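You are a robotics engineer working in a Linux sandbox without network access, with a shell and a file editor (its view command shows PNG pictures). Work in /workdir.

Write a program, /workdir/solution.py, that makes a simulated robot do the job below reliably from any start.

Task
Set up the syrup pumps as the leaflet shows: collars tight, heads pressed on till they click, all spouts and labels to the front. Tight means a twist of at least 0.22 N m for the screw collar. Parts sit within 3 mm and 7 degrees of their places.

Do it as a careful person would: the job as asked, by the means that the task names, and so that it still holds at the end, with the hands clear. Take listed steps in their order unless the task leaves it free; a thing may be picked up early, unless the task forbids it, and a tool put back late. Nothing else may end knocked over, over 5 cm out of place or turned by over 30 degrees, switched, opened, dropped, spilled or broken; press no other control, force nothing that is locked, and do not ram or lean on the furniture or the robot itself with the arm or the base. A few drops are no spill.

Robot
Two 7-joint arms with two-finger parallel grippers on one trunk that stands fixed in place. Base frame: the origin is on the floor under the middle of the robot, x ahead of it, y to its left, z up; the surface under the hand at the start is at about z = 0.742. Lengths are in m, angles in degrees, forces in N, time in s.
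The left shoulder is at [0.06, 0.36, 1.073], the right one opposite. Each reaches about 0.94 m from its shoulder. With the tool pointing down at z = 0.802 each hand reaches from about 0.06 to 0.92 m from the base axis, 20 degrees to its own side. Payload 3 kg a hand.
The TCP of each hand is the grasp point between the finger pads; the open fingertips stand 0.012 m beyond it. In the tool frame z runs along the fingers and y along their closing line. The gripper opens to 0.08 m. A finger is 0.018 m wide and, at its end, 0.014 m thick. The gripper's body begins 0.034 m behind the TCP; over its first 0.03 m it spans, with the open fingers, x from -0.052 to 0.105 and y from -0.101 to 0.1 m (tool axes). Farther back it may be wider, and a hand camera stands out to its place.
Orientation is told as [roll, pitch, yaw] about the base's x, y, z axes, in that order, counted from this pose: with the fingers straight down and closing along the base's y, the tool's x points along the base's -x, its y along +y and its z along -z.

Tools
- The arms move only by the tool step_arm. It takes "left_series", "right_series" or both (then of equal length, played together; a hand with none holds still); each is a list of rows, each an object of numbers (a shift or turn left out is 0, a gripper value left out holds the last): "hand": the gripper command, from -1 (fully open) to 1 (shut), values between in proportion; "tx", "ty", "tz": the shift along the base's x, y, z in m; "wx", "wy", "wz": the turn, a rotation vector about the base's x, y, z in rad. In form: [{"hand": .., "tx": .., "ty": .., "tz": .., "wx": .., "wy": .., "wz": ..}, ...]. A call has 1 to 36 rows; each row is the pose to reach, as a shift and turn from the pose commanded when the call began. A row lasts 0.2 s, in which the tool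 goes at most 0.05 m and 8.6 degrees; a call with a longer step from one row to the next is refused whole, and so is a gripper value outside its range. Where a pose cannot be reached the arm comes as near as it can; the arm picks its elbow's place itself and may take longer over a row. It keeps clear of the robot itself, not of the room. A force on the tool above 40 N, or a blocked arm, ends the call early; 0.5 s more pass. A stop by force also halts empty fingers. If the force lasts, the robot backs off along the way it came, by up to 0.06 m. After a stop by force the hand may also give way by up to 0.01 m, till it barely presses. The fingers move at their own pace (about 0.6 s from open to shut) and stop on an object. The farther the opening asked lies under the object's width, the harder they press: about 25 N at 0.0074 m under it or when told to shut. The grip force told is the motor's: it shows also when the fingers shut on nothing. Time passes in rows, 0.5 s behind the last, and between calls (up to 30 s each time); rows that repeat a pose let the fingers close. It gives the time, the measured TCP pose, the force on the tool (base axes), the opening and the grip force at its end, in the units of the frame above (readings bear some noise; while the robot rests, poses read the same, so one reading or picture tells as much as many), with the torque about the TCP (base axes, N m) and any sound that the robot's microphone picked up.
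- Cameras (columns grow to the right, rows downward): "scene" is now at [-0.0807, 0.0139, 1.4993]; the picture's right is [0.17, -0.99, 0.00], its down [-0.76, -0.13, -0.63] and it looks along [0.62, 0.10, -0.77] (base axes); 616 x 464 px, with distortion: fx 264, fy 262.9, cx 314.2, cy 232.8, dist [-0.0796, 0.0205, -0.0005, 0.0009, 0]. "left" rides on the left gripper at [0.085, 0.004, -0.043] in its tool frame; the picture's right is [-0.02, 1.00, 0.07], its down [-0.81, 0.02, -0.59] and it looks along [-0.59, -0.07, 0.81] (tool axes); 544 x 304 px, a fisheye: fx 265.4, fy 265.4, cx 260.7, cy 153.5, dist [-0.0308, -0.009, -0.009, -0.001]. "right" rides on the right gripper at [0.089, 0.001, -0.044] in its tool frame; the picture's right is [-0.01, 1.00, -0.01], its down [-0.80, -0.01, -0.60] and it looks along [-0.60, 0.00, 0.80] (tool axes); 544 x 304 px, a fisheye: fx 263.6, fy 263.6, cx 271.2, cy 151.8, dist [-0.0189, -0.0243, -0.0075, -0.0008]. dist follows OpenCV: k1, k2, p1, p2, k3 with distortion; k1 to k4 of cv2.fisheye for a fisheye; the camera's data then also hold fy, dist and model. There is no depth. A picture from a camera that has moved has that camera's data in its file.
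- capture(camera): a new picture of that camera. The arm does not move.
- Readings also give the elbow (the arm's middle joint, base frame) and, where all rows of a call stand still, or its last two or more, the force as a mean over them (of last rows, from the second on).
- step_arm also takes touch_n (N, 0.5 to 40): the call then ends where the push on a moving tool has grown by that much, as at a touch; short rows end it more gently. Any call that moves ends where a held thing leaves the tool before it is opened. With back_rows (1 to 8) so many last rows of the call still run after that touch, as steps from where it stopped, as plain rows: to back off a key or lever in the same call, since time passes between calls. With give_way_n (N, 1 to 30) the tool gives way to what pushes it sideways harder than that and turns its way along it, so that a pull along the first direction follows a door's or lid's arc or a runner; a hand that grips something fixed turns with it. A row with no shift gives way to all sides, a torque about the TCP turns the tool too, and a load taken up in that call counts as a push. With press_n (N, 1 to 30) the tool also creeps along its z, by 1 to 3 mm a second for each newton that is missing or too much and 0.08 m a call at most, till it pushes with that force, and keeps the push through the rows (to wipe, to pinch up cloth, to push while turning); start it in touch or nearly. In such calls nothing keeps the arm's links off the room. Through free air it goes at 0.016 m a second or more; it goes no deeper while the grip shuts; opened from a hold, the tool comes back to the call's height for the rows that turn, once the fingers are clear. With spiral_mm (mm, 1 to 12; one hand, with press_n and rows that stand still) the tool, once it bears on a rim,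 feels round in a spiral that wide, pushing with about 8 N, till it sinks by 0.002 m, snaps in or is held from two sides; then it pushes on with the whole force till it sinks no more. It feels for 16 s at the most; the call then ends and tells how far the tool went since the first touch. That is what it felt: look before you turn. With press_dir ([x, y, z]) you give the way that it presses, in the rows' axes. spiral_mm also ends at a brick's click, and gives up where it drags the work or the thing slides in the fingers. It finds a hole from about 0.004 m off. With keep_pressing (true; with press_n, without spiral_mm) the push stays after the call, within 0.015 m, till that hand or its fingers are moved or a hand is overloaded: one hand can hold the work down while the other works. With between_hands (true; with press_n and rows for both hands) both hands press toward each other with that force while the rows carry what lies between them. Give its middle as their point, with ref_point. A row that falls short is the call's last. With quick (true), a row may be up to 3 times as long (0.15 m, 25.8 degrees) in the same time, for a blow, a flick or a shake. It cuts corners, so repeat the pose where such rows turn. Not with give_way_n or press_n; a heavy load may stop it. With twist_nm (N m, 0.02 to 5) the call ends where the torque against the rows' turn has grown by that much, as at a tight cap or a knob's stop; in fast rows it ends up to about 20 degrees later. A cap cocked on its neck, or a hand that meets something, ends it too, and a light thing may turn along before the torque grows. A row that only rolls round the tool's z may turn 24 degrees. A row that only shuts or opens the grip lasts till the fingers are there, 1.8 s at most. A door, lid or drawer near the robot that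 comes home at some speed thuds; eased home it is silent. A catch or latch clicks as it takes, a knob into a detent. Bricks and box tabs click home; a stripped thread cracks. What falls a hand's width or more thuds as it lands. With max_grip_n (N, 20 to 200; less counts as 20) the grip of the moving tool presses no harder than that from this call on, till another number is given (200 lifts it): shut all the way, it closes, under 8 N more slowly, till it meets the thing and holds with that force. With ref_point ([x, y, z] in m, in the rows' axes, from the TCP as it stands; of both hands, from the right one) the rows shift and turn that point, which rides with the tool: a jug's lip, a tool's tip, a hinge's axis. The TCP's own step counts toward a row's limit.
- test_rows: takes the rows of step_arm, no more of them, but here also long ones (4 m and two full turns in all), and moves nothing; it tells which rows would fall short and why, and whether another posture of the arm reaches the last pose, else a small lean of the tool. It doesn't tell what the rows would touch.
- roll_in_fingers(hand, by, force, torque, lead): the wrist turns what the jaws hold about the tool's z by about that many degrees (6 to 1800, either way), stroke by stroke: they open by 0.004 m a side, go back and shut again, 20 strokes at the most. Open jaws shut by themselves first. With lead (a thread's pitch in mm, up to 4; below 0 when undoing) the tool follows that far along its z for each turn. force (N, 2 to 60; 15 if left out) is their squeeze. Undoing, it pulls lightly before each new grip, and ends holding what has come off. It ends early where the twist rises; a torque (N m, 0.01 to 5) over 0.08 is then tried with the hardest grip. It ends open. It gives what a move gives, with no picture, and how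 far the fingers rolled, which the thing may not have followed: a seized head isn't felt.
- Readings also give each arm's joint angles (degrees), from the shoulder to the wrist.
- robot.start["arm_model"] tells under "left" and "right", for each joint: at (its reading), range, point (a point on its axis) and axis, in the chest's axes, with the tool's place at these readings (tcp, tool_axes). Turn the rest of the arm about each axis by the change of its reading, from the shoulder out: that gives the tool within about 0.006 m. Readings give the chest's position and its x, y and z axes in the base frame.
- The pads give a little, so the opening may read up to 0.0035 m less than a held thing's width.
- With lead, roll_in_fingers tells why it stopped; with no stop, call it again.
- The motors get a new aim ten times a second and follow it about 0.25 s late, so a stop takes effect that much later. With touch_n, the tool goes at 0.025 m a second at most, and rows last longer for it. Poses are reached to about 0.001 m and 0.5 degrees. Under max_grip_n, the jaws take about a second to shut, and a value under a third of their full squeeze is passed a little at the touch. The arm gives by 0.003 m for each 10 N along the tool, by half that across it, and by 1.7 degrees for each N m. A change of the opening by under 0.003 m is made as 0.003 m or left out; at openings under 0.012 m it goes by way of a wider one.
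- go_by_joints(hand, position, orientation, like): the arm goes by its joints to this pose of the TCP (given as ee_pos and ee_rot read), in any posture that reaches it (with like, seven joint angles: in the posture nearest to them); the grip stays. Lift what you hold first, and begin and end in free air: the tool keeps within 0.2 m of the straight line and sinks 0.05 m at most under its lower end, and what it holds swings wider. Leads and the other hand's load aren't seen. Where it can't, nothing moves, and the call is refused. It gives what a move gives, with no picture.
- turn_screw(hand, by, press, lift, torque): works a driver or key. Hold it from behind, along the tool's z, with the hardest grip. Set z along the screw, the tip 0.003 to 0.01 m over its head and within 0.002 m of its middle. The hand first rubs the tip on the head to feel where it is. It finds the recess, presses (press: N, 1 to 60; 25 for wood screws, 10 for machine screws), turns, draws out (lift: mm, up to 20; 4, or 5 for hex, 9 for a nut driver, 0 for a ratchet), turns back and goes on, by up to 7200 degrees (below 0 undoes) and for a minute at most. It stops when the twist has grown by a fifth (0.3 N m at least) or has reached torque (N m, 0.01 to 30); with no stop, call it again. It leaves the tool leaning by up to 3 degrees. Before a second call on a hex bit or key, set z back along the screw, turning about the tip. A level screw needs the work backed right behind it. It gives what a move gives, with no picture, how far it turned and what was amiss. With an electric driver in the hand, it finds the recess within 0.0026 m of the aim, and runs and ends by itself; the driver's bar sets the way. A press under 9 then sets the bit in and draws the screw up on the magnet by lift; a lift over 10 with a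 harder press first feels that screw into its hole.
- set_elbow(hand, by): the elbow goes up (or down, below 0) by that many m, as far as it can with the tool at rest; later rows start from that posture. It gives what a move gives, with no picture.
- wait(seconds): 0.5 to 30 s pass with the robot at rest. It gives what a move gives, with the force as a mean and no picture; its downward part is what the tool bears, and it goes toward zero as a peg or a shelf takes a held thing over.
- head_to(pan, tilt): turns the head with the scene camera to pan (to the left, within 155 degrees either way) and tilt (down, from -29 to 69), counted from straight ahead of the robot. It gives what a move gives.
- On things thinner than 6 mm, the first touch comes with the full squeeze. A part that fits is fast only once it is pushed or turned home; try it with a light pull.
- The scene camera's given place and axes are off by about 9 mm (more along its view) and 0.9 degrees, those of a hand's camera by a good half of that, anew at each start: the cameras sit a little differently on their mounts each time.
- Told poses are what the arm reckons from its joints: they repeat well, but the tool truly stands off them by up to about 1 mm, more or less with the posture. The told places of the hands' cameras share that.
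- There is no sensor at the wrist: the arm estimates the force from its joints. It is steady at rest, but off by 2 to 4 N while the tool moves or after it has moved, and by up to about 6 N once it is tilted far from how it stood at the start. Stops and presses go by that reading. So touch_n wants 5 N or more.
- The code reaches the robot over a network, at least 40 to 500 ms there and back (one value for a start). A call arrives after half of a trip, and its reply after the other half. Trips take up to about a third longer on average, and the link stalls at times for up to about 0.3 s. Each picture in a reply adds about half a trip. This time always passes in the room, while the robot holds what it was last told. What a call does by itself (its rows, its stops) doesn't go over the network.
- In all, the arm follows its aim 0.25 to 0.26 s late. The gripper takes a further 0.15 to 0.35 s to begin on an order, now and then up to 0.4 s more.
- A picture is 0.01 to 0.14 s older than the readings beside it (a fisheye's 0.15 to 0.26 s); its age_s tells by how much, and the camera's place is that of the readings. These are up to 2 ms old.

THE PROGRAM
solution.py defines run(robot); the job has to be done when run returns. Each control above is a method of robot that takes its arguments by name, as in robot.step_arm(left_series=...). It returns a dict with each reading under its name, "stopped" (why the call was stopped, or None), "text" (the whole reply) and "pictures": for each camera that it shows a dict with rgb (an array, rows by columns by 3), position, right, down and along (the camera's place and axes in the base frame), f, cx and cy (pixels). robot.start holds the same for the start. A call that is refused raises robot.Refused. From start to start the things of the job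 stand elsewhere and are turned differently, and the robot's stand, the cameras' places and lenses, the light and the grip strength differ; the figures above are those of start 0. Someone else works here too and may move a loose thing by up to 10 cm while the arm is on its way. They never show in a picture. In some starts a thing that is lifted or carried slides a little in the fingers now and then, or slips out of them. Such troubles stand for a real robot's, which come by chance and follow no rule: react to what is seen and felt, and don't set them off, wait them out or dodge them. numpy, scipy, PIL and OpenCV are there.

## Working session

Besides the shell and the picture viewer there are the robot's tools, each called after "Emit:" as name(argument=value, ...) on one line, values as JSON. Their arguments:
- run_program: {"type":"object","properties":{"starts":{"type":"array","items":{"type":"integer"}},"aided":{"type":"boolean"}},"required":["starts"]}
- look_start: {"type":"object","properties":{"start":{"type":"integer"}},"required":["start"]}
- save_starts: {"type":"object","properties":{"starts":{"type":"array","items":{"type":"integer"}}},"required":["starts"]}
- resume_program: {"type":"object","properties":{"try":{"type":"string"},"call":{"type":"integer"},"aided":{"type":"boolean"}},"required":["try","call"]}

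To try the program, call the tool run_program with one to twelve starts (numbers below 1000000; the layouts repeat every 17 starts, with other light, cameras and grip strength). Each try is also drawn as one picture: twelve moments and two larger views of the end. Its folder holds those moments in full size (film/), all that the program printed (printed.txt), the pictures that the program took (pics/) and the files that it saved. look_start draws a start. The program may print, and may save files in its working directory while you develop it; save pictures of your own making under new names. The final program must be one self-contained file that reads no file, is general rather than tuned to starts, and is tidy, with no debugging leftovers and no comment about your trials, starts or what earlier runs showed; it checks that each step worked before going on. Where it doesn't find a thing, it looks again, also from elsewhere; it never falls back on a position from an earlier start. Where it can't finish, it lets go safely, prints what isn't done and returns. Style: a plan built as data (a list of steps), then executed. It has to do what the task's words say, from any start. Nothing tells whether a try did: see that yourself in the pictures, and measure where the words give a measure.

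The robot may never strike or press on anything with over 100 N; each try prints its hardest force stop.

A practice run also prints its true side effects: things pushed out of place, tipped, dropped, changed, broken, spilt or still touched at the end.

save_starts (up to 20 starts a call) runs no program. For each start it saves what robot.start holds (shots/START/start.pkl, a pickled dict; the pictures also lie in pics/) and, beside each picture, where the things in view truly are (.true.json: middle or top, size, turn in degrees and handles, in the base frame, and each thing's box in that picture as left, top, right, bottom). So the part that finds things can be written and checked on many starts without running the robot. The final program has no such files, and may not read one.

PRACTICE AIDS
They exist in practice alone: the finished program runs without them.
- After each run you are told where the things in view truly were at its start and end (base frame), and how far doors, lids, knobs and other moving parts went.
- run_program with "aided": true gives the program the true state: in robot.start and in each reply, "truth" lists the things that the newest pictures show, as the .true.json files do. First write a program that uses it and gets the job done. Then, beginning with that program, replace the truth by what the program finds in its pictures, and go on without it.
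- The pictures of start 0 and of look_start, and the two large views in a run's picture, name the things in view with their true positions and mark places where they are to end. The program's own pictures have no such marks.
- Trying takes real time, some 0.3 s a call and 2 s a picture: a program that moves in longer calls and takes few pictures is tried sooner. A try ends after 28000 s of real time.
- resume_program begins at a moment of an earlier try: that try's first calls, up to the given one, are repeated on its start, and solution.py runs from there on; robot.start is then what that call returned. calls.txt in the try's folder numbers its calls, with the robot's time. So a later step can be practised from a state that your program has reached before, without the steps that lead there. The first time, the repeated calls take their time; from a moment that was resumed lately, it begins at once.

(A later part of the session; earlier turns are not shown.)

```bash
cd /workdir && wc -l src/* dev/* && ls runs | tail -8
```

```text
   190 src/00_geometry.py
   109 src/10_models.py
    85 src/20_camera.py
    56 src/25_colour.py
   159 src/30_fit.py
    67 src/35_search.py
   246 src/40_world.py
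   198 src/50_arm.py
   164 src/55_planning.py
   197 src/60_rig.py
   201 src/70_handling.py
    95 src/80_plan.py
    94 dev/ba.py
    43 dev/ba0.py
    44 dev/base0.py
     3 dev/build.sh
    20 dev/cam0.py
     8 dev/ed.py
    26 dev/exp1.py
     8 dev/exp2.py
    14 dev/exp3.py
     5 dev/exp4.py
    28 dev/exp_base.py
  1767 dev/lib.py
    61 dev/log.py
    14 dev/mont.py
    23 dev/ortho.py
     4 dev/par.sh
    27 dev/survey1.py
    95 dev/tools.py
  4051 total
011_start0
012_start0
013_start0
014_start3
014_start5
015_start3
015_start5
015_start8
```

```bash
cd /workdir && cat src/00_geometry.py src/10_models.py src/20_camera.py
```

```text
"""Sets up the syrup station: trough, name plates, bottles, pump stems, screw collars and pump heads.

Every part has a small solid model. The models are found in the pictures by colour and fitted to the edges;
the same fit calibrates the hand cameras. Grasps are chosen against these models, and each part is looked at
before it is taken, in the fingers, and after it is let go.

Poses are 4 x 4 matrices in the base frame. Lengths are in m, but models are drawn in mm. Angles are in degrees.
"""
import itertools
from dataclasses import dataclass, field, replace
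from functools import cached_property, lru_cache

import cv2
import numpy as np
from scipy import ndimage
from scipy.spatial import ConvexHull
from scipy.spatial.transform import Rotation

MM = 0.001
X, Y, Z = np.eye(3)
SIDES = ("left", "right")
FLAVOURS = ("maple", "berry", "honey")


class Trouble(Exception):
    """A move or a check did not go as planned; the step looks again and retries."""


# ---------------------------------------------------------------------------------------------- geometry

def pose(rotation=None, position=(0.0, 0.0, 0.0)):
    matrix = np.eye(4)
    if rotation is not None:
        matrix[:3, :3] = rotation
    matrix[:3, 3] = position
    return matrix


def shift(vector):
    return pose(None, vector)


def turn(axis, degrees):
    return pose(Rotation.from_rotvec(np.radians(degrees) * np.asarray(axis, float)).as_matrix())


def inverse(matrix):
    return pose(matrix[:3, :3].T, -matrix[:3, :3].T @ matrix[:3, 3])


def apply(matrix, points):
    return np.asarray(points) @ matrix[:3, :3].T + matrix[:3, 3]


def unit(vectors):
    return vectors / np.maximum(np.linalg.norm(vectors, axis=-1, keepdims=True), 1e-12)


def nudged(matrix, twist):
    """The pose shifted by twist[:3] and turned about its own origin by the rotation vector twist[3:]."""
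    return pose(Rotation.from_rotvec(twist[3:]).as_matrix() @ matrix[:3, :3], matrix[:3, 3] + twist[:3])


def twist_between(first, second):
    """The twist that nudges the first pose onto the second."""
    return np.r_[second[:3, 3] - first[:3, 3], Rotation.from_matrix(second[:3, :3] @ first[:3, :3].T).as_rotvec()]


def gap_between(first, second):
    """Distance and angle between two poses."""
    twist = twist_between(first, second)
    return np.linalg.norm(twist[:3]), np.degrees(np.linalg.norm(twist[3:]))


def angle_between(first, second):
    return float(np.degrees(np.arccos(np.clip(unit(first) @ unit(second), -1.0, 1.0))))


def swing(first, second):
    """The shortest turn that takes one direction to another."""
    axis = np.cross(first, second)
    if np.linalg.norm(axis) < 1e-9:
        axis = np.cross(first, np.eye(3)[np.argmin(np.abs(first))])
    return turn(unit(axis), angle_between(first, second))


def heading(vector):
    return float(np.degrees(np.arctan2(vector[1], vector[0])))


class Shape:
    """A union of convex pieces, with points along its edges and points on its surface."""

    def __init__(self, pieces, spacing=3.0):
        pieces = [np.asarray(piece, float) * MM for piece in pieces]
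        hulls = [ConvexHull(piece) for piece in pieces]
        faces = [np.unique(hull.equations.round(7) + 0.0, axis=0) for hull in hulls]
        self.pieces, self.corners = pieces, np.vstack(pieces)
        self.low, self.high = self.corners.min(0), self.corners.max(0)
        self.middle = (self.low + self.high) / 2
        self.radius = np.linalg.norm(self.corners - self.middle, axis=1).max()
        self.planes = np.vstack(faces).astype(np.float32)
        self.starts = np.cumsum([0] + [len(planes) for planes in faces[:-1]])
        edges = np.vstack([self._edge_samples(hull, spacing * MM) for hull in hulls])
        edges = edges[self.distance(edges[:, 0] + 0.2 * MM * unit(edges[:, 2] + edges[:, 3])) > 0]
        self.edge_points, self.edge_directions, self.edge_normals = edges[:, 0], edges[:, 1], edges[:, 2:]
        skin = np.vstack([self._face_samples(*both, max(spacing, 3.0) * MM) for both in zip(pieces, faces)])
        skin = skin[self.distance(skin[:, 0] + 0.2 * MM * skin[:, 1]) > 0]
        self.skin, self.skin_normals = skin[:, 0], skin[:, 1]
        cloud = np.vstack([self.edge_points, self.skin])
        self.cloud = cloud[np.unique(np.round(cloud / (spacing * MM)), axis=0, return_index=True)[1]]

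    @staticmethod
    def _edge_samples(hull, spacing):
        """Rows of point, direction and the normals of the two faces that meet there."""
        edges = {}
        for face, (corners, neighbours) in enumerate(zip(hull.simplices, hull.neighbors)):
            for opposite, other in enumerate(neighbours):
                normals = hull.equations[[face, other], :3]
                if normals[0] @ normals[1] < 0.9999:
                    edges[tuple(sorted(np.delete(corners, opposite)))] = normals
        rows = []
        for ends, normals in sorted(edges.items()):
            start, end = hull.points[list(ends)]
            count = max(1, int(np.linalg.norm(end - start) / spacing + 0.37))
            direction = unit(end - start)
            rows += [[start + (end - start) * (i + 0.5) / count, direction, *normals] for i in range(count)]
        return np.array(rows)

    @staticmethod
    def _face_samples(corners, planes, spacing):
        """Rows of point and normal."""
        rows = []
        for plane in planes:
            own = corners[np.abs(corners @ plane[:3] + plane[3]) < 1e-6]
            middle = own.mean(0)
            axes = np.linalg.svd(own - middle)[2][:2]
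            counts = (np.abs((own - middle) @ axes.T).max(0) / spacing).astype(int)
            grid = np.stack(np.meshgrid(*[np.arange(-n, n + 1) for n in counts]), -1).reshape(-1, 2)
            points = middle + spacing * grid @ axes
            points = points[(points @ planes[:, :3].T + planes[:, 3]).max(1) < 1e-6]
            rows.append(np.stack([points, np.broadcast_to(plane[:3], points.shape)], 1))
        return np.vstack(rows)

    def distance(self, points):
        """A lower bound on the distance of each point from the shape, negative inside."""
        heights = self.planes[:, :3] @ points.T.astype(np.float32) + self.planes[:, 3:]
        return np.min([piece.max(0) for piece in np.split(heights, self.starts[1:])], axis=0)

    def entry(self, eye, points, margin=0.0):
        """Where each ray from the eye enters the shape, as a share of the way to its point (inf: nowhere)."""
        room = (margin - self.planes[:, :3] @ eye - self.planes[:, 3]).astype(np.float32)[:, None]
        speed = self.planes[:, :3] @ (points - eye).T.astype(np.float32)
        share = room / np.where(np.abs(speed) < 1e-9, np.float32(1e-9), speed)
        enters = np.split(np.where(speed <= -1e-9, share, np.float32(0)), self.starts[1:])
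        leaves = np.split(np.where(speed > -1e-9, share, np.float32(np.inf)), self.starts[1:])
        enter, leave = np.array([e.max(0) for e in enters]), np.array([e.min(0) for e in leaves])
        return np.where(enter < leave, enter, np.inf).min(0)


def box(x, y, z):
    """Corners of a box; each argument is a half width or a (low, high) pair."""
    return np.array(list(itertools.product(*[(-v, v) if np.isscalar(v) else v for v in (x, y, z)])), float)


def lathe(*rings, sides=24):
    """A solid of revolution about z from (radius, height) pairs."""
    angles = np.arange(sides) * 2 * np.pi / sides
    return np.array([[r * np.cos(a), r * np.sin(a), z] for r, z in rings for a in angles])


def rounded_square(*rings):
    """A solid from level squares with round corners, given as (half width, corner radius, height)."""
    arc = np.radians([0, 30, 60, 90])
    return np.array([[sx * (half - r + r * np.cos(a)), sy * (half - r + r * np.sin(a)), z]
                     for half, r, z in rings for sx in (-1, 1) for sy in (-1, 1) for a in arc])


def rod(start, end, radius):
    along = np.subtract(end, start, dtype=float)
    return apply(shift(start) @ swing(Z, along), lathe((radius, 0), (radius, np.linalg.norm(along)), sides=12))


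def walls(x, y, half_x, half_y, thickness, heights):
    """Four walls round a rectangle with these outer half widths."""
    long = [box((s * half_x, s * (half_x - thickness)), half_y, heights) for s in (-1, 1)]
    short = [box(half_x, (s * half_y, s * (half_y - thickness)), heights) for s in (-1, 1)]
    return [wall + (x, y, 0) for wall in long + short]


# ---------------------------------------------------------------------------------------------- models
# Each part is drawn as it sits in the finished station: its foot at z = 0 and its front toward -x.

BAY_PITCH, FLOOR = 83.9, 5.7
POCKET_X, SLOT_X, TRAY_X = 42.2, -8.9, -51.0
POCKET_TOP, SLOT_TOP, TRAY_TOP = 37.7, 18.2, 10.2
BAYS = (BAY_PITCH, 0.0, -BAY_PITCH)
FINGERTIP, PALM = 12.0, 34.0
STAND_PITCH, STAND_FOOT, HOLDER_FOOT = 58.5, 6.3, 5.0
COLOURS = {"rack": "metal", "leaflet": "metal", "leaflet foot": "metal", "stand": "wood", "holder": "wood",
           "board": "wood", "bottle": "vivid", "plate": "vivid", "stem": "white", "trough": "dark",
           "collar": "dark", "head": "dark"}


@lru_cache(None)
def shape_of(kind):
    if kind == "rack":
        pieces = [box(74, 132, (0, 5)), box(82.8, 140.3, (4.8, FLOOR)),
                  *walls(TRAY_X, 0, 31, 114.4, 3, (FLOOR, TRAY_TOP))]
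        for y in BAYS:
            pieces += walls(POCKET_X, y, 33.2, 33.2, 2.7, (FLOOR, POCKET_TOP))
            pieces += walls(SLOT_X, y, 6.1, 30, 2.2, (FLOOR, SLOT_TOP))
        return Shape(pieces, 5.0)
    return Shape(*{
        "trough": ([box(23, 106.7, (0, 3)), *walls(0, 0, 25.9, 109.6, 3, (1.8, 19))], 4.0),
        "plate": ([box(2.7, 25.8, (0, 37.3))], 2.0),
        "bottle": ([rounded_square((26, 5, 0), (28.1, 6.2, 3), (28.1, 6.2, 92), (26, 6.2, 97), (16.5, 16, 103)),
                    lathe((16.5, 100), (16.5, 118.5))], 4.0),
        "stem": ([lathe((2.9, 0), (2.9, 66), sides=12), lathe((3, 63), (10.7, 79), (10.7, 109)),
                  lathe((15.6, 108.5), (15.6, 112)), lathe((7.1, 111), (7.1, 143.3)),
                  lathe((3.5, 143), (3.5, 152), (2.8, 154.7), sides=12)], 2.5),
        "collar": ([lathe((21, 0), (22.3, 1.2), (22.3, 18.7), (21.2, 20.3), sides=40)], 3.0),
        "head": ([lathe((10.4, 0), (11.4, 1), (11.4, 21)),
                  lathe((15.5, 19.3), (16.7, 20.5), (16.7, 25.6), (15.5, 26.7), sides=32),
                  rod((0, 0, 20.2), (-69.6, 0, 17.1), 4), rod((-68.1, 0, 17.6), (-77, 0, 9.3), 4)], 2.5),
        "leaflet": ([[(x, y, z) for x, z in ((0, 0), (144, 265), (170, 0)) for y in (-210, 210)]], 12.0),
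        "leaflet foot": ([box((0, 40), 210, (0, 6))], 8.0),
        "stand": ([box(41.3, 94, (0, 5)), box(25, (84, 94), (5, 110)), box(25, (-94, -84), (5, 110)),
                   box(25, 94, (109, 115))], 6.0),
        "holder": ([box(20.4, 114.6, (0, 5)), box((3.6, 20.4), 114.6, (0, 17)),
                    box((-20.4, -3.6), 114.6, (0, 17))], 5.0),
        "board": ([box(30.6, 79, (0, 12.5))], 5.0),
    }[kind])


@lru_cache(None)
def finger_shape(opening_mm):
    """Both fingers in the tool frame, as the hand's camera sees them."""
    half = opening_mm / 2
    pad = box(9, (half, half + 15), (-6, FINGERTIP))
    shank = np.vstack([box(9, (half + 8, half + 15), (-6, -5)), box(10.5, (half + 16, half + 27), (-24, -23))])
    root = box(10.5, (half + 9, half + 27), (-36, -22))
    return Shape([piece * (1, side, 1) for piece in (pad, shank, root) for side in (-1, 1)], 10.0)


@lru_cache(None)
def pad_shape():
    """The dark pads of the open fingers."""
    return Shape([box(8.8, (39.7 * side, 49.5 * side), (-5.8, 9.8)) for side in (-1, 1)], 1.5)


@lru_cache(None)
def gripper_shape(opening_mm):
    """The room that the fingers, palm, camera and wrist take in the tool frame, also on their way in."""
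    half = opening_mm / 2
    pad = box(9, (half, half + 15), (-36, FINGERTIP))
    shank = np.vstack([box(9, (half, half + 15), (-6, -5)), box(10.5, (half, half + 28), (-36, -22))])
    palm = np.vstack([box(15, 100, (-PALM - 1, -PALM)), box(31, 102, (-110, -42))])
    return Shape([piece * (1, side, 1) for piece in (pad, shank) for side in (-1, 1)]
                 + [palm, box((-56, 0), 22, (-110, -42)), box((0, 113), 30, (-110, -38)),
                    lathe((92, -135), (92, -103), sides=12), lathe((70, -270), (70, -130), sides=8)], 14.0)


@dataclass(eq=False)
class Body:
    """A shape at a place. colour names the colour map that shows it, if there is one."""
    kind: str
    shape: Shape
    pose: np.ndarray
    scale: float = 1.0
    colour: str = None
    flavour: str = None

    def to_base(self, points):
        return apply(self.pose, self.scale * np.asarray(points))

    def to_model(self, points):
        return apply(inverse(self.pose), points) / self.scale

    def at(self, new_pose):
        return replace(self, pose=new_pose)

    @property
    def middle(self):
        return self.to_base(self.shape.middle)

    def distance(self, points):
        return self.scale * self.shape.distance(self.to_model(points))

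    def entry(self, eye, points, margin=0.0):
        """As Shape.entry, in the base frame."""
        shares = np.full(len(points), np.inf)
        miss = np.linalg.norm(np.cross(unit(points - eye), self.middle - eye), axis=1)
        near = miss < self.scale * self.shape.radius + 2 * margin
        if near.any():
            shares[near] = self.shape.entry(self.to_model(eye), self.to_model(points[near]), margin)
        return shares


# ---------------------------------------------------------------------------------------------- cameras

GAMMA = 2.2


@dataclass(eq=False)
class Mount:
    """How a camera truly sits, counted from the place that the robot tells for it."""
    error: np.ndarray = field(default_factory=pose)
    known: bool = False
    table_tint: np.ndarray = None


class View:
    """One picture of a hand's fisheye camera."""

    def __init__(self, picture, mount, tool, opening):
        axes = np.column_stack([picture["right"], picture["down"], picture["along"]])
        self.told = pose(Rotation.from_matrix(axes).as_matrix(), picture["position"])
        self.mount = mount
        self.wobble = np.zeros(6)
        self.focal = np.array([picture["f"], picture["fy"]])
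        self.centre = np.array([picture["cx"], picture["cy"]])
        self.distortion = picture["dist"]
        self.light = cv2.GaussianBlur(np.asarray(picture["rgb"], np.float32) ** GAMMA, (0, 0), 0.7)
        self.image = self.light ** (1 / GAMMA)
        self.size = np.array(self.image.shape[1::-1])
        self.fingers = Body("fingers", finger_shape(round(opening / MM)), tool)
        self.pads = Body("pads", pad_shape(), tool, colour="dark") if opening > 0.0795 else None

    @property
    def pose(self):
        return nudged(self.told @ self.mount.error, self.wobble)

    @property
    def eye(self):
        return self.pose[:3, 3]

    @cached_property
    def colours(self):
        return colour_maps(self)

    def project(self, points):
        """Pixels of the points, and whether each lies in the picture."""
        local = apply(inverse(self.pose), points)
        k = self.distortion
        aside = np.maximum(np.hypot(local[..., 0], local[..., 1]), 1e-9)
        angle = np.arctan2(aside, local[..., 2])
        square = angle ** 2
        bent = angle * (1 + square * (k[0] + square * (k[1] + square * (k[2] + square * k[3]))))
        pixels = local[..., :2] * (bent / aside)[..., None] * self.focal + self.centre
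        return pixels, (angle < 1.0) & ((pixels > 3) & (pixels < self.size - 4)).all(-1)

    def sample(self, image, pixels):
        flat = np.clip(pixels, -9, 9999).reshape(-1, 2).astype(np.float32)
        grid = np.resize(flat, (len(flat) // 256 + 1, 256, 2))
        values = cv2.remap(image, grid, None, cv2.INTER_LINEAR, borderMode=cv2.BORDER_REPLICATE)
        return values.reshape(-1, *image.shape[2:])[:len(flat)].reshape(pixels.shape[:-1] + image.shape[2:])

    def unhidden(self, points, bodies, margin=1.0 * MM, fingers=True):
        """Which points lie in the picture with neither the fingers nor one of the bodies in front of them."""
        eye = self.eye
        free = self.project(points)[1]
        blockers = [(body, margin) for body in bodies]
        if fingers:
            blockers.append((self.fingers, 1.5 * MM if self.mount.known else 8 * MM))
        for body, room in blockers:
            free[free] = body.entry(eye, points[free], room) > 1
        return free

    def depth_map(self, bodies, colour):
        """For each pixel, how far off it can show something new of this colour, given the fingers and the bodies."""
        depth = np.full(self.image.shape[:2], 9.0, np.float32)
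        pieces = [(0 if colour in LOOKS_LIKE.get(body.kind, [body.colour]) else
                   np.linalg.norm(piece - self.eye, axis=1).max(), piece)
                  for body in [*bodies, self.fingers] for piece in map(body.to_base, body.shape.pieces)]
        for distance, piece in sorted(pieces, key=lambda entry: -entry[0]):
            pixels, inside = self.project(piece)
            if inside.any():
                cv2.fillConvexPoly(depth, cv2.convexHull(pixels.round().astype(np.int32)), float(distance))
        return cv2.erode(depth, np.ones((5, 5) if self.mount.known else (31, 31)))


LOOKS_LIKE = {"rack": ("white", "metal"), "leaflet": ("white", "metal", "wood", "dark")}
```

```bash
cd /workdir && cat src/50_arm.py src/55_planning.py
```

```text
# ---------------------------------------------------------------------------------------------- arms

DOWN = pose(np.diag([-1.0, 1.0, -1.0]))
FULL_OPENING = 0.08
ROW_TIME, ROW_TURN, MAX_ROWS = 0.2, 8.0, 36
TRAVEL_SPEED, NEAR_SPEED, TOUCH_SPEED = 0.2, 0.06, 0.015


class Kinematics:
    """Forward and inverse kinematics of one arm, for many postures at a time. Joint angles are in rad."""

    def __init__(self, model, chest):
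        self.zero = np.radians(model["at"])
        self.low, self.high = np.radians(model["range"]).T
        self.points = apply(chest, model["point"])
        self.axes = unit(np.array(model["axis"]) @ chest[:3, :3].T)
        self.tool = chest @ pose(Rotation.from_matrix(np.transpose(model["tool_axes"])).as_matrix(), model["tcp"])

    def forward(self, joints):
        """The tool's rotation and position, and each joint's point and axis."""
        rotation, offset = np.tile(np.eye(3), (len(joints), 1, 1)), np.zeros((len(joints), 3))
        points, axes = [], []
        for angle, point, axis in zip((joints - self.zero).T, self.points, self.axes):
            points.append(rotation @ point + offset)
            axes.append(rotation @ axis)
            cross = np.cross(np.eye(3), axis)
            sine, cosine = np.sin(angle)[:, None, None], np.cos(angle)[:, None, None]
            rotation = rotation @ (np.eye(3) + sine * cross + (1 - cosine) * (cross @ cross))
            offset = points[-1] - rotation @ point
        return (rotation @ self.tool[:3, :3], rotation @ self.tool[:3, 3] + offset,
                np.stack(points, 1), np.stack(axes, 1))

    def solve(self, targets):
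        """Elbow-up postures for the poses, and the degrees that each has to spare (below 0: out of reach)."""
        targets = np.asarray(targets)
        wrist = targets[:, :3, 3] - 0.2 * targets[:, :3, 2] - self.points[0]
        joints = np.tile(np.radians([0.0, 15, 0, 115, 0, 50, -45]), (len(targets), 1))
        joints[:, 0] = np.arctan2(wrist[:, 1], np.maximum(wrist[:, 0], 0.1)) * self.axes[0, 2]
        freedom = np.array([1, 1, 0.25, 1, 1, 1])
        for _ in range(30):
            rotation, position, points, axes = self.forward(joints)
            error = np.hstack([targets[:, :3, 3] - position, 0.3 * (targets[:, :3, 2] - rotation[:, :, 2])])
            slopes = np.concatenate([np.cross(axes, position[:, None] - points),
                                     0.3 * np.cross(axes, rotation[:, None, :, 2])], 2)[:, :6] * freedom[:, None]
            step = np.linalg.solve(slopes @ slopes.transpose(0, 2, 1) + 2e-4 * np.eye(6), slopes @ error[..., None])
            step = step[..., 0] * freedom
            step *= np.minimum(1, 0.4 / np.maximum(np.abs(step).max(1, keepdims=True), 1e-9))
            joints[:, :6] = np.clip(joints[:, :6] + step, np.maximum(self.low, self.BENT)[:6], self.high[:6])
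        rotation, _, _, axes = self.forward(joints)
        have, want = rotation[:, :, 0], targets[:, :3, 0]
        joints[:, 6] += np.arctan2(np.einsum("ni,ni->n", np.cross(have, want), axes[:, 6]),
                                   np.einsum("ni,ni->n", have, want))
        spare = np.degrees(np.minimum(joints - np.maximum(self.low, self.BENT), self.high - joints).min(1))
        return joints, np.where(np.linalg.norm(error, axis=1) < 1 * MM, spare, -99.0)

    BENT = np.radians([-999, -999, -999, 30, -999, -999, -999])

    def heading_change(self, first, second):
        """How far the tool turns about the vertical when the joints go straight from one posture to another."""
        rotations = Rotation.from_matrix(self.forward(np.linspace(first, second, 30))[0])
        return np.degrees((rotations[1:] * rotations[:-1].inv()).as_rotvec()[:, 2].sum())


def glide(start, end, speed, spin=0.0):
    """One pose per row from start to end; of the ways round the vertical, the one nearest to spin is taken."""
    x, y, z, w = Rotation.from_matrix(end[:3, :3] @ start[:3, :3].T).as_quat()
    yaw = np.degrees(2 * np.arctan2(z, w)) if np.hypot(z, w) > 0.05 * np.hypot(x, y) else 0.0
    yaw += 360 * round((spin - yaw) / 360)
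    lean = twist_between(start, turn(Z, -yaw) @ end)[3:]
    travel = end[:3, 3] - start[:3, 3]
    count = max(1, int(np.ceil(max(np.linalg.norm(travel) / (speed * ROW_TIME),
                                   np.hypot(yaw, np.degrees(np.linalg.norm(lean))) / ROW_TURN))))
    return [pose(turn(Z, yaw * t)[:3, :3] @ Rotation.from_rotvec(lean * t).as_matrix() @ start[:3, :3],
                 start[:3, 3] + travel * t) for t in np.arange(1, count + 1) / count]


class Link:
    """The robot's calls, with its latest readings."""

    def __init__(self, robot):
        self.robot = robot
        self.readings = dict(robot.start)

    def call(self, name, **arguments):
        try:
            reply = getattr(self.robot, name)(**arguments)
        except self.robot.Refused as refusal:
            raise Trouble(f"{name} was refused: {refusal}") from refusal
        self.readings.update(reply)
        return reply


class Arm:
    """One arm with its gripper and camera.

    aim is the pose from which the next rows count; load is the part that it holds, and grip how it holds it."""

    def __init__(self, link, side):
        start = link.readings
        chest = pose(Rotation.from_matrix(np.transpose(start["chest axes"])).as_matrix(), start["chest position"])
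        self.link, self.side = link, side
        self.kinematics = Kinematics(start["arm_model"][side], chest)
        self.mount = Mount()
        self.told_camera = inverse(self.pose) @ View(start["pictures"][side], self.mount, self.pose, 0).told
        self.shoulder = self.kinematics.points[0]
        self.outward = np.sign(self.shoulder[1])
        self.home = shift(self.shoulder + (0.27, 0.07 * self.outward, 0.07)) @ DOWN
        self.aim = self.pose
        self.load = self.grip = None

    def reading(self, name):
        return np.asarray(self.link.readings[f"{self.side}_{name}"], float)

    @property
    def pose(self):
        rotation = Rotation.from_euler("xyz", self.reading("ee_rot"), degrees=True).as_matrix()
        return pose(rotation, self.reading("ee_pos")) @ DOWN

    @property
    def joints(self):
        return np.radians(self.reading("joint angles"))

    @property
    def opening(self):
        return float(self.reading("width"))

    @property
    def camera(self):
        """The camera's pose in the tool frame."""
        return self.told_camera @ self.mount.error

    def spare(self, tools):
        """The degrees that the joints have to spare at each pose; below 0 out of reach or at the other arm's home."""
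        apart = np.linalg.norm(np.asarray(tools)[:, :2, 3] - self.home[:2, 3] * (1, -1), axis=1)
        return np.where(apart > 0.28, self.kinematics.solve(tools)[1], -99.0)

    def viewpoint(self, target, distance, yaw, lean):
        """The tool pose that puts the target in the middle of the picture."""
        tool = turn(Z, yaw) @ turn(Y, lean) @ DOWN
        return shift(target - apply(tool @ self.camera, distance * Z)) @ tool

    def picture(self):
        reply = self.link.call("capture", camera=self.side)
        return View(reply["pictures"][self.side], self.mount, self.pose, self.opening)

    def route(self, target, speed):
        """Rows straight to the target, turning the way that the wrist's range allows."""
        spin = 0.0
        if gap_between(self.pose, target)[1] > 20:
            spin = self.kinematics.heading_change(self.joints, self.kinematics.solve([target])[0][0])
        return glide(self.pose, target, speed, spin)

    def follow(self, poses, opening=None, **options):
        """Plays the poses as rows; returns the last reply, which tells whether something stopped them."""
        hand = {} if opening is None else {"hand": float(np.clip(1 - 2 * opening / FULL_OPENING, -1, 1))}
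        for first in range(0, len(poses), MAX_ROWS):
            chunk = poses[first:first + MAX_ROWS]
            rows = [dict(zip(("tx", "ty", "tz", "wx", "wy", "wz"), twist_between(self.aim, p).tolist()), **hand)
                    for p in chunk]
            reply = self.link.call("step_arm", **{f"{self.side}_series": rows}, **options)
            distance, angle = gap_between(self.pose, chunk[-1])
            arrived = distance < 2 * MM and angle < 1.5 and not reply["stopped"]
            self.aim = nudged(chunk[-1], 0.35 * twist_between(chunk[-1], self.pose)) if arrived else self.pose
            if reply["stopped"] or distance > 0.01:
                break
        if self.load is not None:
            self.load.pose = self.pose @ inverse(self.grip.tool)
            if "left the tool" in (reply["stopped"] or "") or self.opening < 0.6 * self.grip.width - 3 * MM:
                kind, self.load = self.load.kind, None
                raise Trouble(f"the {kind} has slipped out of the fingers")
        return reply

    def drive(self, poses, opening=None, **options):
        """Follows the poses to their end."""
        reply = self.follow([*poses, poses[-1]], opening, **options)
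        distance, angle = gap_between(self.pose, poses[-1])
        if distance > 6 * MM or angle > 4:
            raise Trouble(f"the {self.side} arm did not arrive: {reply['stopped'] or 'it fell short'}")

    def move(self, target, speed=NEAR_SPEED, **options):
        distance, angle = gap_between(self.pose, target)
        if distance > 0.2 * MM or angle > 0.3:
            self.drive(self.route(target, speed), **options)

    def creep(self, target):
        """Moves among the things, and stops at an unforeseen touch."""
        self.move(target, touch_n=9)

    def feel(self, target, force=5.5):
        """Moves toward the target till the tool or its load touches something; returns whether it did."""
        return bool(self.follow(self.route(target, TOUCH_SPEED), touch_n=force)["stopped"])

    def set_opening(self, opening):
        self.follow([self.pose] * 2, opening)

    def mean_torque(self, count=6):
        """The torque on the tool about the vertical, as the mean of several readings."""
        return np.mean([self.link.call("wait", seconds=0.5)[f"{self.side}_ft_torque"][2] for _ in range(count)])


# ---------------------------------------------------------------------------------------------- grasp planning

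def directions(axis, first, angles):
    return [apply(turn(axis, angle), first) for angle in angles]


# Where each kind can be held: the point between the pads (mm), the closing directions, the width (mm), how far
# the point lies beyond the TCP (mm), a cost, and how far above its seat the part is let go in this grip (mm;
# inf: the grip is no good for seating it).
GRIPS = {
    "trough": [((x, 0, 14), [X], 3, 6.5, 2, 0) for x in (-24.4, 24.4)]
    + [((0, y, 13), [X], 51.8, 7.5, 0, 0) for y in (-BAY_PITCH / 2, BAY_PITCH / 2)],
    "plate": [((0, 0, 24), [Y], 51.6, 5, 0, 0), ((0, 0, 33), [X], 5.2, 7.5, 2, 6.5)]
    + [((0, 0, z), [Y], 51.6, depth, 1, 0) for z in (10, 18.6) for depth in (10.7, 13)],
    "bottle": [((0, 0, 119.5), [X, Y], 56, -30, 0, 0), ((0, 0, 112), directions(Z, Y, (0, 45, 90, 135)), 32.2, 5, 2, 0)]
    + [((s * 16 * axis[1], s * 16 * axis[0], 82), [axis], 56, 4, 1, 0) for axis in (X, Y) for s in (-1, 1)],
    "stem": [((0, 0, 132), directions(Z, Y, range(0, 180, 30)), 14.6, 2, 0, 0)],
    "collar": [((0, 0, z), directions(Z, Y, range(0, 180, 30)), 43.6, 7, 0, 0) for z in (16, 4.6)],
    "head": [((0, 0, 23.3), [Y], 33, 2, 0, 0), ((0, 0, 23.3), directions(Z, Y, (-35, 35)), 33, 2, 1, 0)]
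    + [((x, 0, 18), directions(X, Y, (0, 75, 105)), 7.4, 5, 2, np.inf) for x in (-40, -58)],
}
LEAST_GAP, LEAST_ROOM, AWKWARD = 3.5 * MM, 1.2 * MM, 6.0


@dataclass(eq=False)
class Grip:
    """A way to hold a part. tool is the TCP's pose in the part's frame."""
    tool: np.ndarray
    width: float
    cost: float = 0.0
    drop: float = 0.0


@dataclass
class Leg:
    """One arm takes the part in this grip and brings it to this pose."""
    arm: Arm
    grip: Grip
    place: np.ndarray


def clearance(tool, opening, cloud):
    """How near the gripper comes to the cloud, up to 20 mm."""
    local = apply(inverse(tool), cloud)
    local = local[(local[:, 2] < 0.032) & (np.abs(local[:, :2]).max(1) < 0.135)]
    return gripper_shape(round(opening / MM)).distance(local).min(initial=0.02)


def gripper_cloud(tools, opening=FULL_OPENING):
    """Points all over the gripper, for one pose or for each of many."""
    tools = np.asarray(tools)
    return gripper_shape(round(opening / MM)).cloud @ tools[..., :3, :3].swapaxes(-1, -2) + tools[..., None, :3, 3]


@lru_cache(None)
def grips_of(kind, scale):
    """Each listed way to hold the part, from every direction in which the gripper gets there."""
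    cloud, grips = scale * shape_of(kind).cloud, []
    for point, axes, width, depth, cost, drop in GRIPS[kind]:
        for axis, side, tilt in itertools.product(axes, (0, 180), range(0, 360, 15)):
            tool = (shift(np.array(point) * MM * scale) @ swing(Y, axis) @ turn(Z, side) @ turn(Y, tilt) @ DOWN
                    @ shift(-depth * MM * Z))
            grip = Grip(tool, width * MM * scale, cost, drop * MM)
            if clearance(tool, grip.width + 2 * LEAST_GAP, cloud) > 2 * MM:
                grips.append(grip)
    return grips


class Planner:
    """Chooses the arm and the grip for bringing a part somewhere, with a change of grip on the way if need be."""

    def __init__(self, world, arms):
        self.world, self.arms = world, arms

    def costs(self, part, places, grips, aloft=False):
        """How awkward it is for each arm to hold the part at each place in each grip (inf: impossible)."""
        table, cloud = self.world.table, self.world.cloud(but=[part])
        tools = (np.array(places)[:, None] @ np.array([grip.tool for grip in grips])).reshape(-1, 4, 4)
        openings = np.tile([grip.width + 2 * LEAST_GAP for grip in grips], len(places))
        lowest = [part.at(place).to_base(part.shape.corners)[:, 2].min() for place in places]
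        lifts = np.repeat(np.maximum(table + 0.195 - np.array(lowest), 0.02), len(grips))
        _, firsts, copies = np.unique(np.column_stack([tools.reshape(-1, 16), openings]).round(4) + 0.0, axis=0,
                                      return_index=True, return_inverse=True)
        tools, openings, lifts = tools[firsts], openings[firsts], lifts[firsts]
        costs = np.full((len(self.arms), len(tools)), np.inf)
        for cost, arm in zip(costs, self.arms):
            inward = -arm.outward * tools[:, 1, 2]
            tried = np.flatnonzero((tools[:, 2, 2] < 0.1) & (inward > (0.45 if aloft else -0.8)))
            lifted = tools[tried] + lifts[tried, None, None] * (shift(Z) - pose())
            spare = np.min([arm.spare(poses) for poses in (tools[tried], lifted, tools[tried] @ shift(-0.06 * Z))], 0)
            cost[tried] = np.where(spare > 4, 1.5 * rises(spare, 30, 4), np.inf)
        for i in np.flatnonzero(np.isfinite(costs).any(0)):
            above_table = gripper_cloud(tools[i], openings[i])[:, 2].min() > table + 0.5 * MM
            room = clearance(tools[i], openings[i], cloud) if above_table else 0.0
            lean = 0.0 if aloft else angle_between(tools[i, :3, 2], -Z)
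            costs[:, i] += 2 * rises(room, 10 * MM, 0) ** 2 + lean / 12 if room > LEAST_ROOM else np.inf
        return costs[:, copies.ravel()].reshape(len(self.arms), len(places), len(grips))

    def seating_costs(self, part, goals, grips):
        """As costs, for the poses at which the part is let go."""
        costs = np.full((len(self.arms), len(goals), len(grips)), np.inf)
        for drop in {grip.drop for grip in grips} - {np.inf}:
            same = [i for i, grip in enumerate(grips) if grip.drop == drop]
            costs[..., same] = self.costs(part, [shift(drop * Z) @ goal for goal in goals], [grips[i] for i in same])
        return costs

    def direct(self, grips, costs, places):
        """The cheapest single leg, if there is one."""
        arm, place, grip = np.unravel_index(costs.argmin(), costs.shape)
        return [Leg(self.arms[arm], grips[grip], places[place])] if np.isfinite(costs.min()) else []

    def handed_over(self, part, grips, taking, leaving, places):
        """The cheapest two legs with a handover in the air between them, if there are any."""
        firsts, seconds = (np.argsort(cost.min((0, 1)))[:min(60, np.isfinite(cost.min((0, 1))).sum())]
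                           for cost in (taking, leaving))
        if not len(firsts) or not len(seconds):
            return []
        stops = [shift((0.5, 0, self.world.table + 0.36)) @ turn(Z, yaw) @ pose(rotation)
                 @ shift(-part.scale * part.shape.middle)
                 for rotation in Rotation.create_group("I").as_matrix() for yaw in (0, 25, 50)]
        giving = self.costs(part, stops, [grips[i] for i in firsts], aloft=True) + taking[..., firsts]
        getting = self.costs(part, stops, [grips[i] for i in seconds], aloft=True) + leaving.min(1)[:, None, seconds]
        room = np.array([[clearance(grips[j].tool, grips[j].width + 4 * LEAST_GAP,
                                    gripper_cloud(grips[i].tool, grips[i].width + 2 * LEAST_GAP))
                          for j in seconds] for i in firsts])
        totals = giving[..., None] + getting[::-1, :, None] + np.where(room > 4 * MM, -150 * room, np.inf)
        if np.isinf(totals.min()):
            return []
        giver, stop, first, second = np.unravel_index(totals.argmin(), totals.shape)
        place = places[leaving[1 - giver, :, seconds[second]].argmin()]
        return [Leg(self.arms[giver], grips[firsts[first]], stops[stop]),
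                Leg(self.arms[1 - giver], grips[seconds[second]], place)]

    def legs(self, part, goals):
        """The legs to one of the goals, or else to a place on the table where the part can be taken anew.

        Also returns whether they end at a goal."""
        grips = grips_of(part.kind, part.scale)
        own = np.array([grip.cost for grip in grips])
        taking = self.costs(part, [part.pose], grips) + own
        seating = self.seating_costs(part, goals, grips)
        if (taking + seating).min() < AWKWARD:
            return self.direct(grips, taking + seating, goals), True
        rests = self.world.free_places(part)
        resting = self.costs(part, rests, grips)
        onward = (resting + own + seating.min(1, keepdims=True)).min((0, 2), keepdims=True)
        if (taking + resting + onward).min() < (2 * taking + seating).min() - 2:
            return self.direct(grips, taking + resting + onward, rests), False
        legs = self.direct(grips, taking + seating, goals) or self.handed_over(part, grips, taking, seating + own, goals)
        if legs:
            return legs, True
        legs = (self.handed_over(part, grips, taking, resting + own + onward, rests)
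                or self.direct(grips, taking + resting, rests))
        if not legs:
            raise Trouble(f"the fingers can't get at the {part.kind}")
        return legs, False

    def opening_for(self, part, tool, width):
        """The opening that leaves the fingers most room, both toward the part and toward other things."""
        cloud = self.world.cloud(but=[part])
        openings = [min(width + 2 * gap, FULL_OPENING) for gap in (LEAST_GAP, 5 * MM, 7 * MM, 9 * MM)]
        return max(openings, key=lambda opening: min((opening - width) / 2, clearance(tool, opening, cloud)))
```

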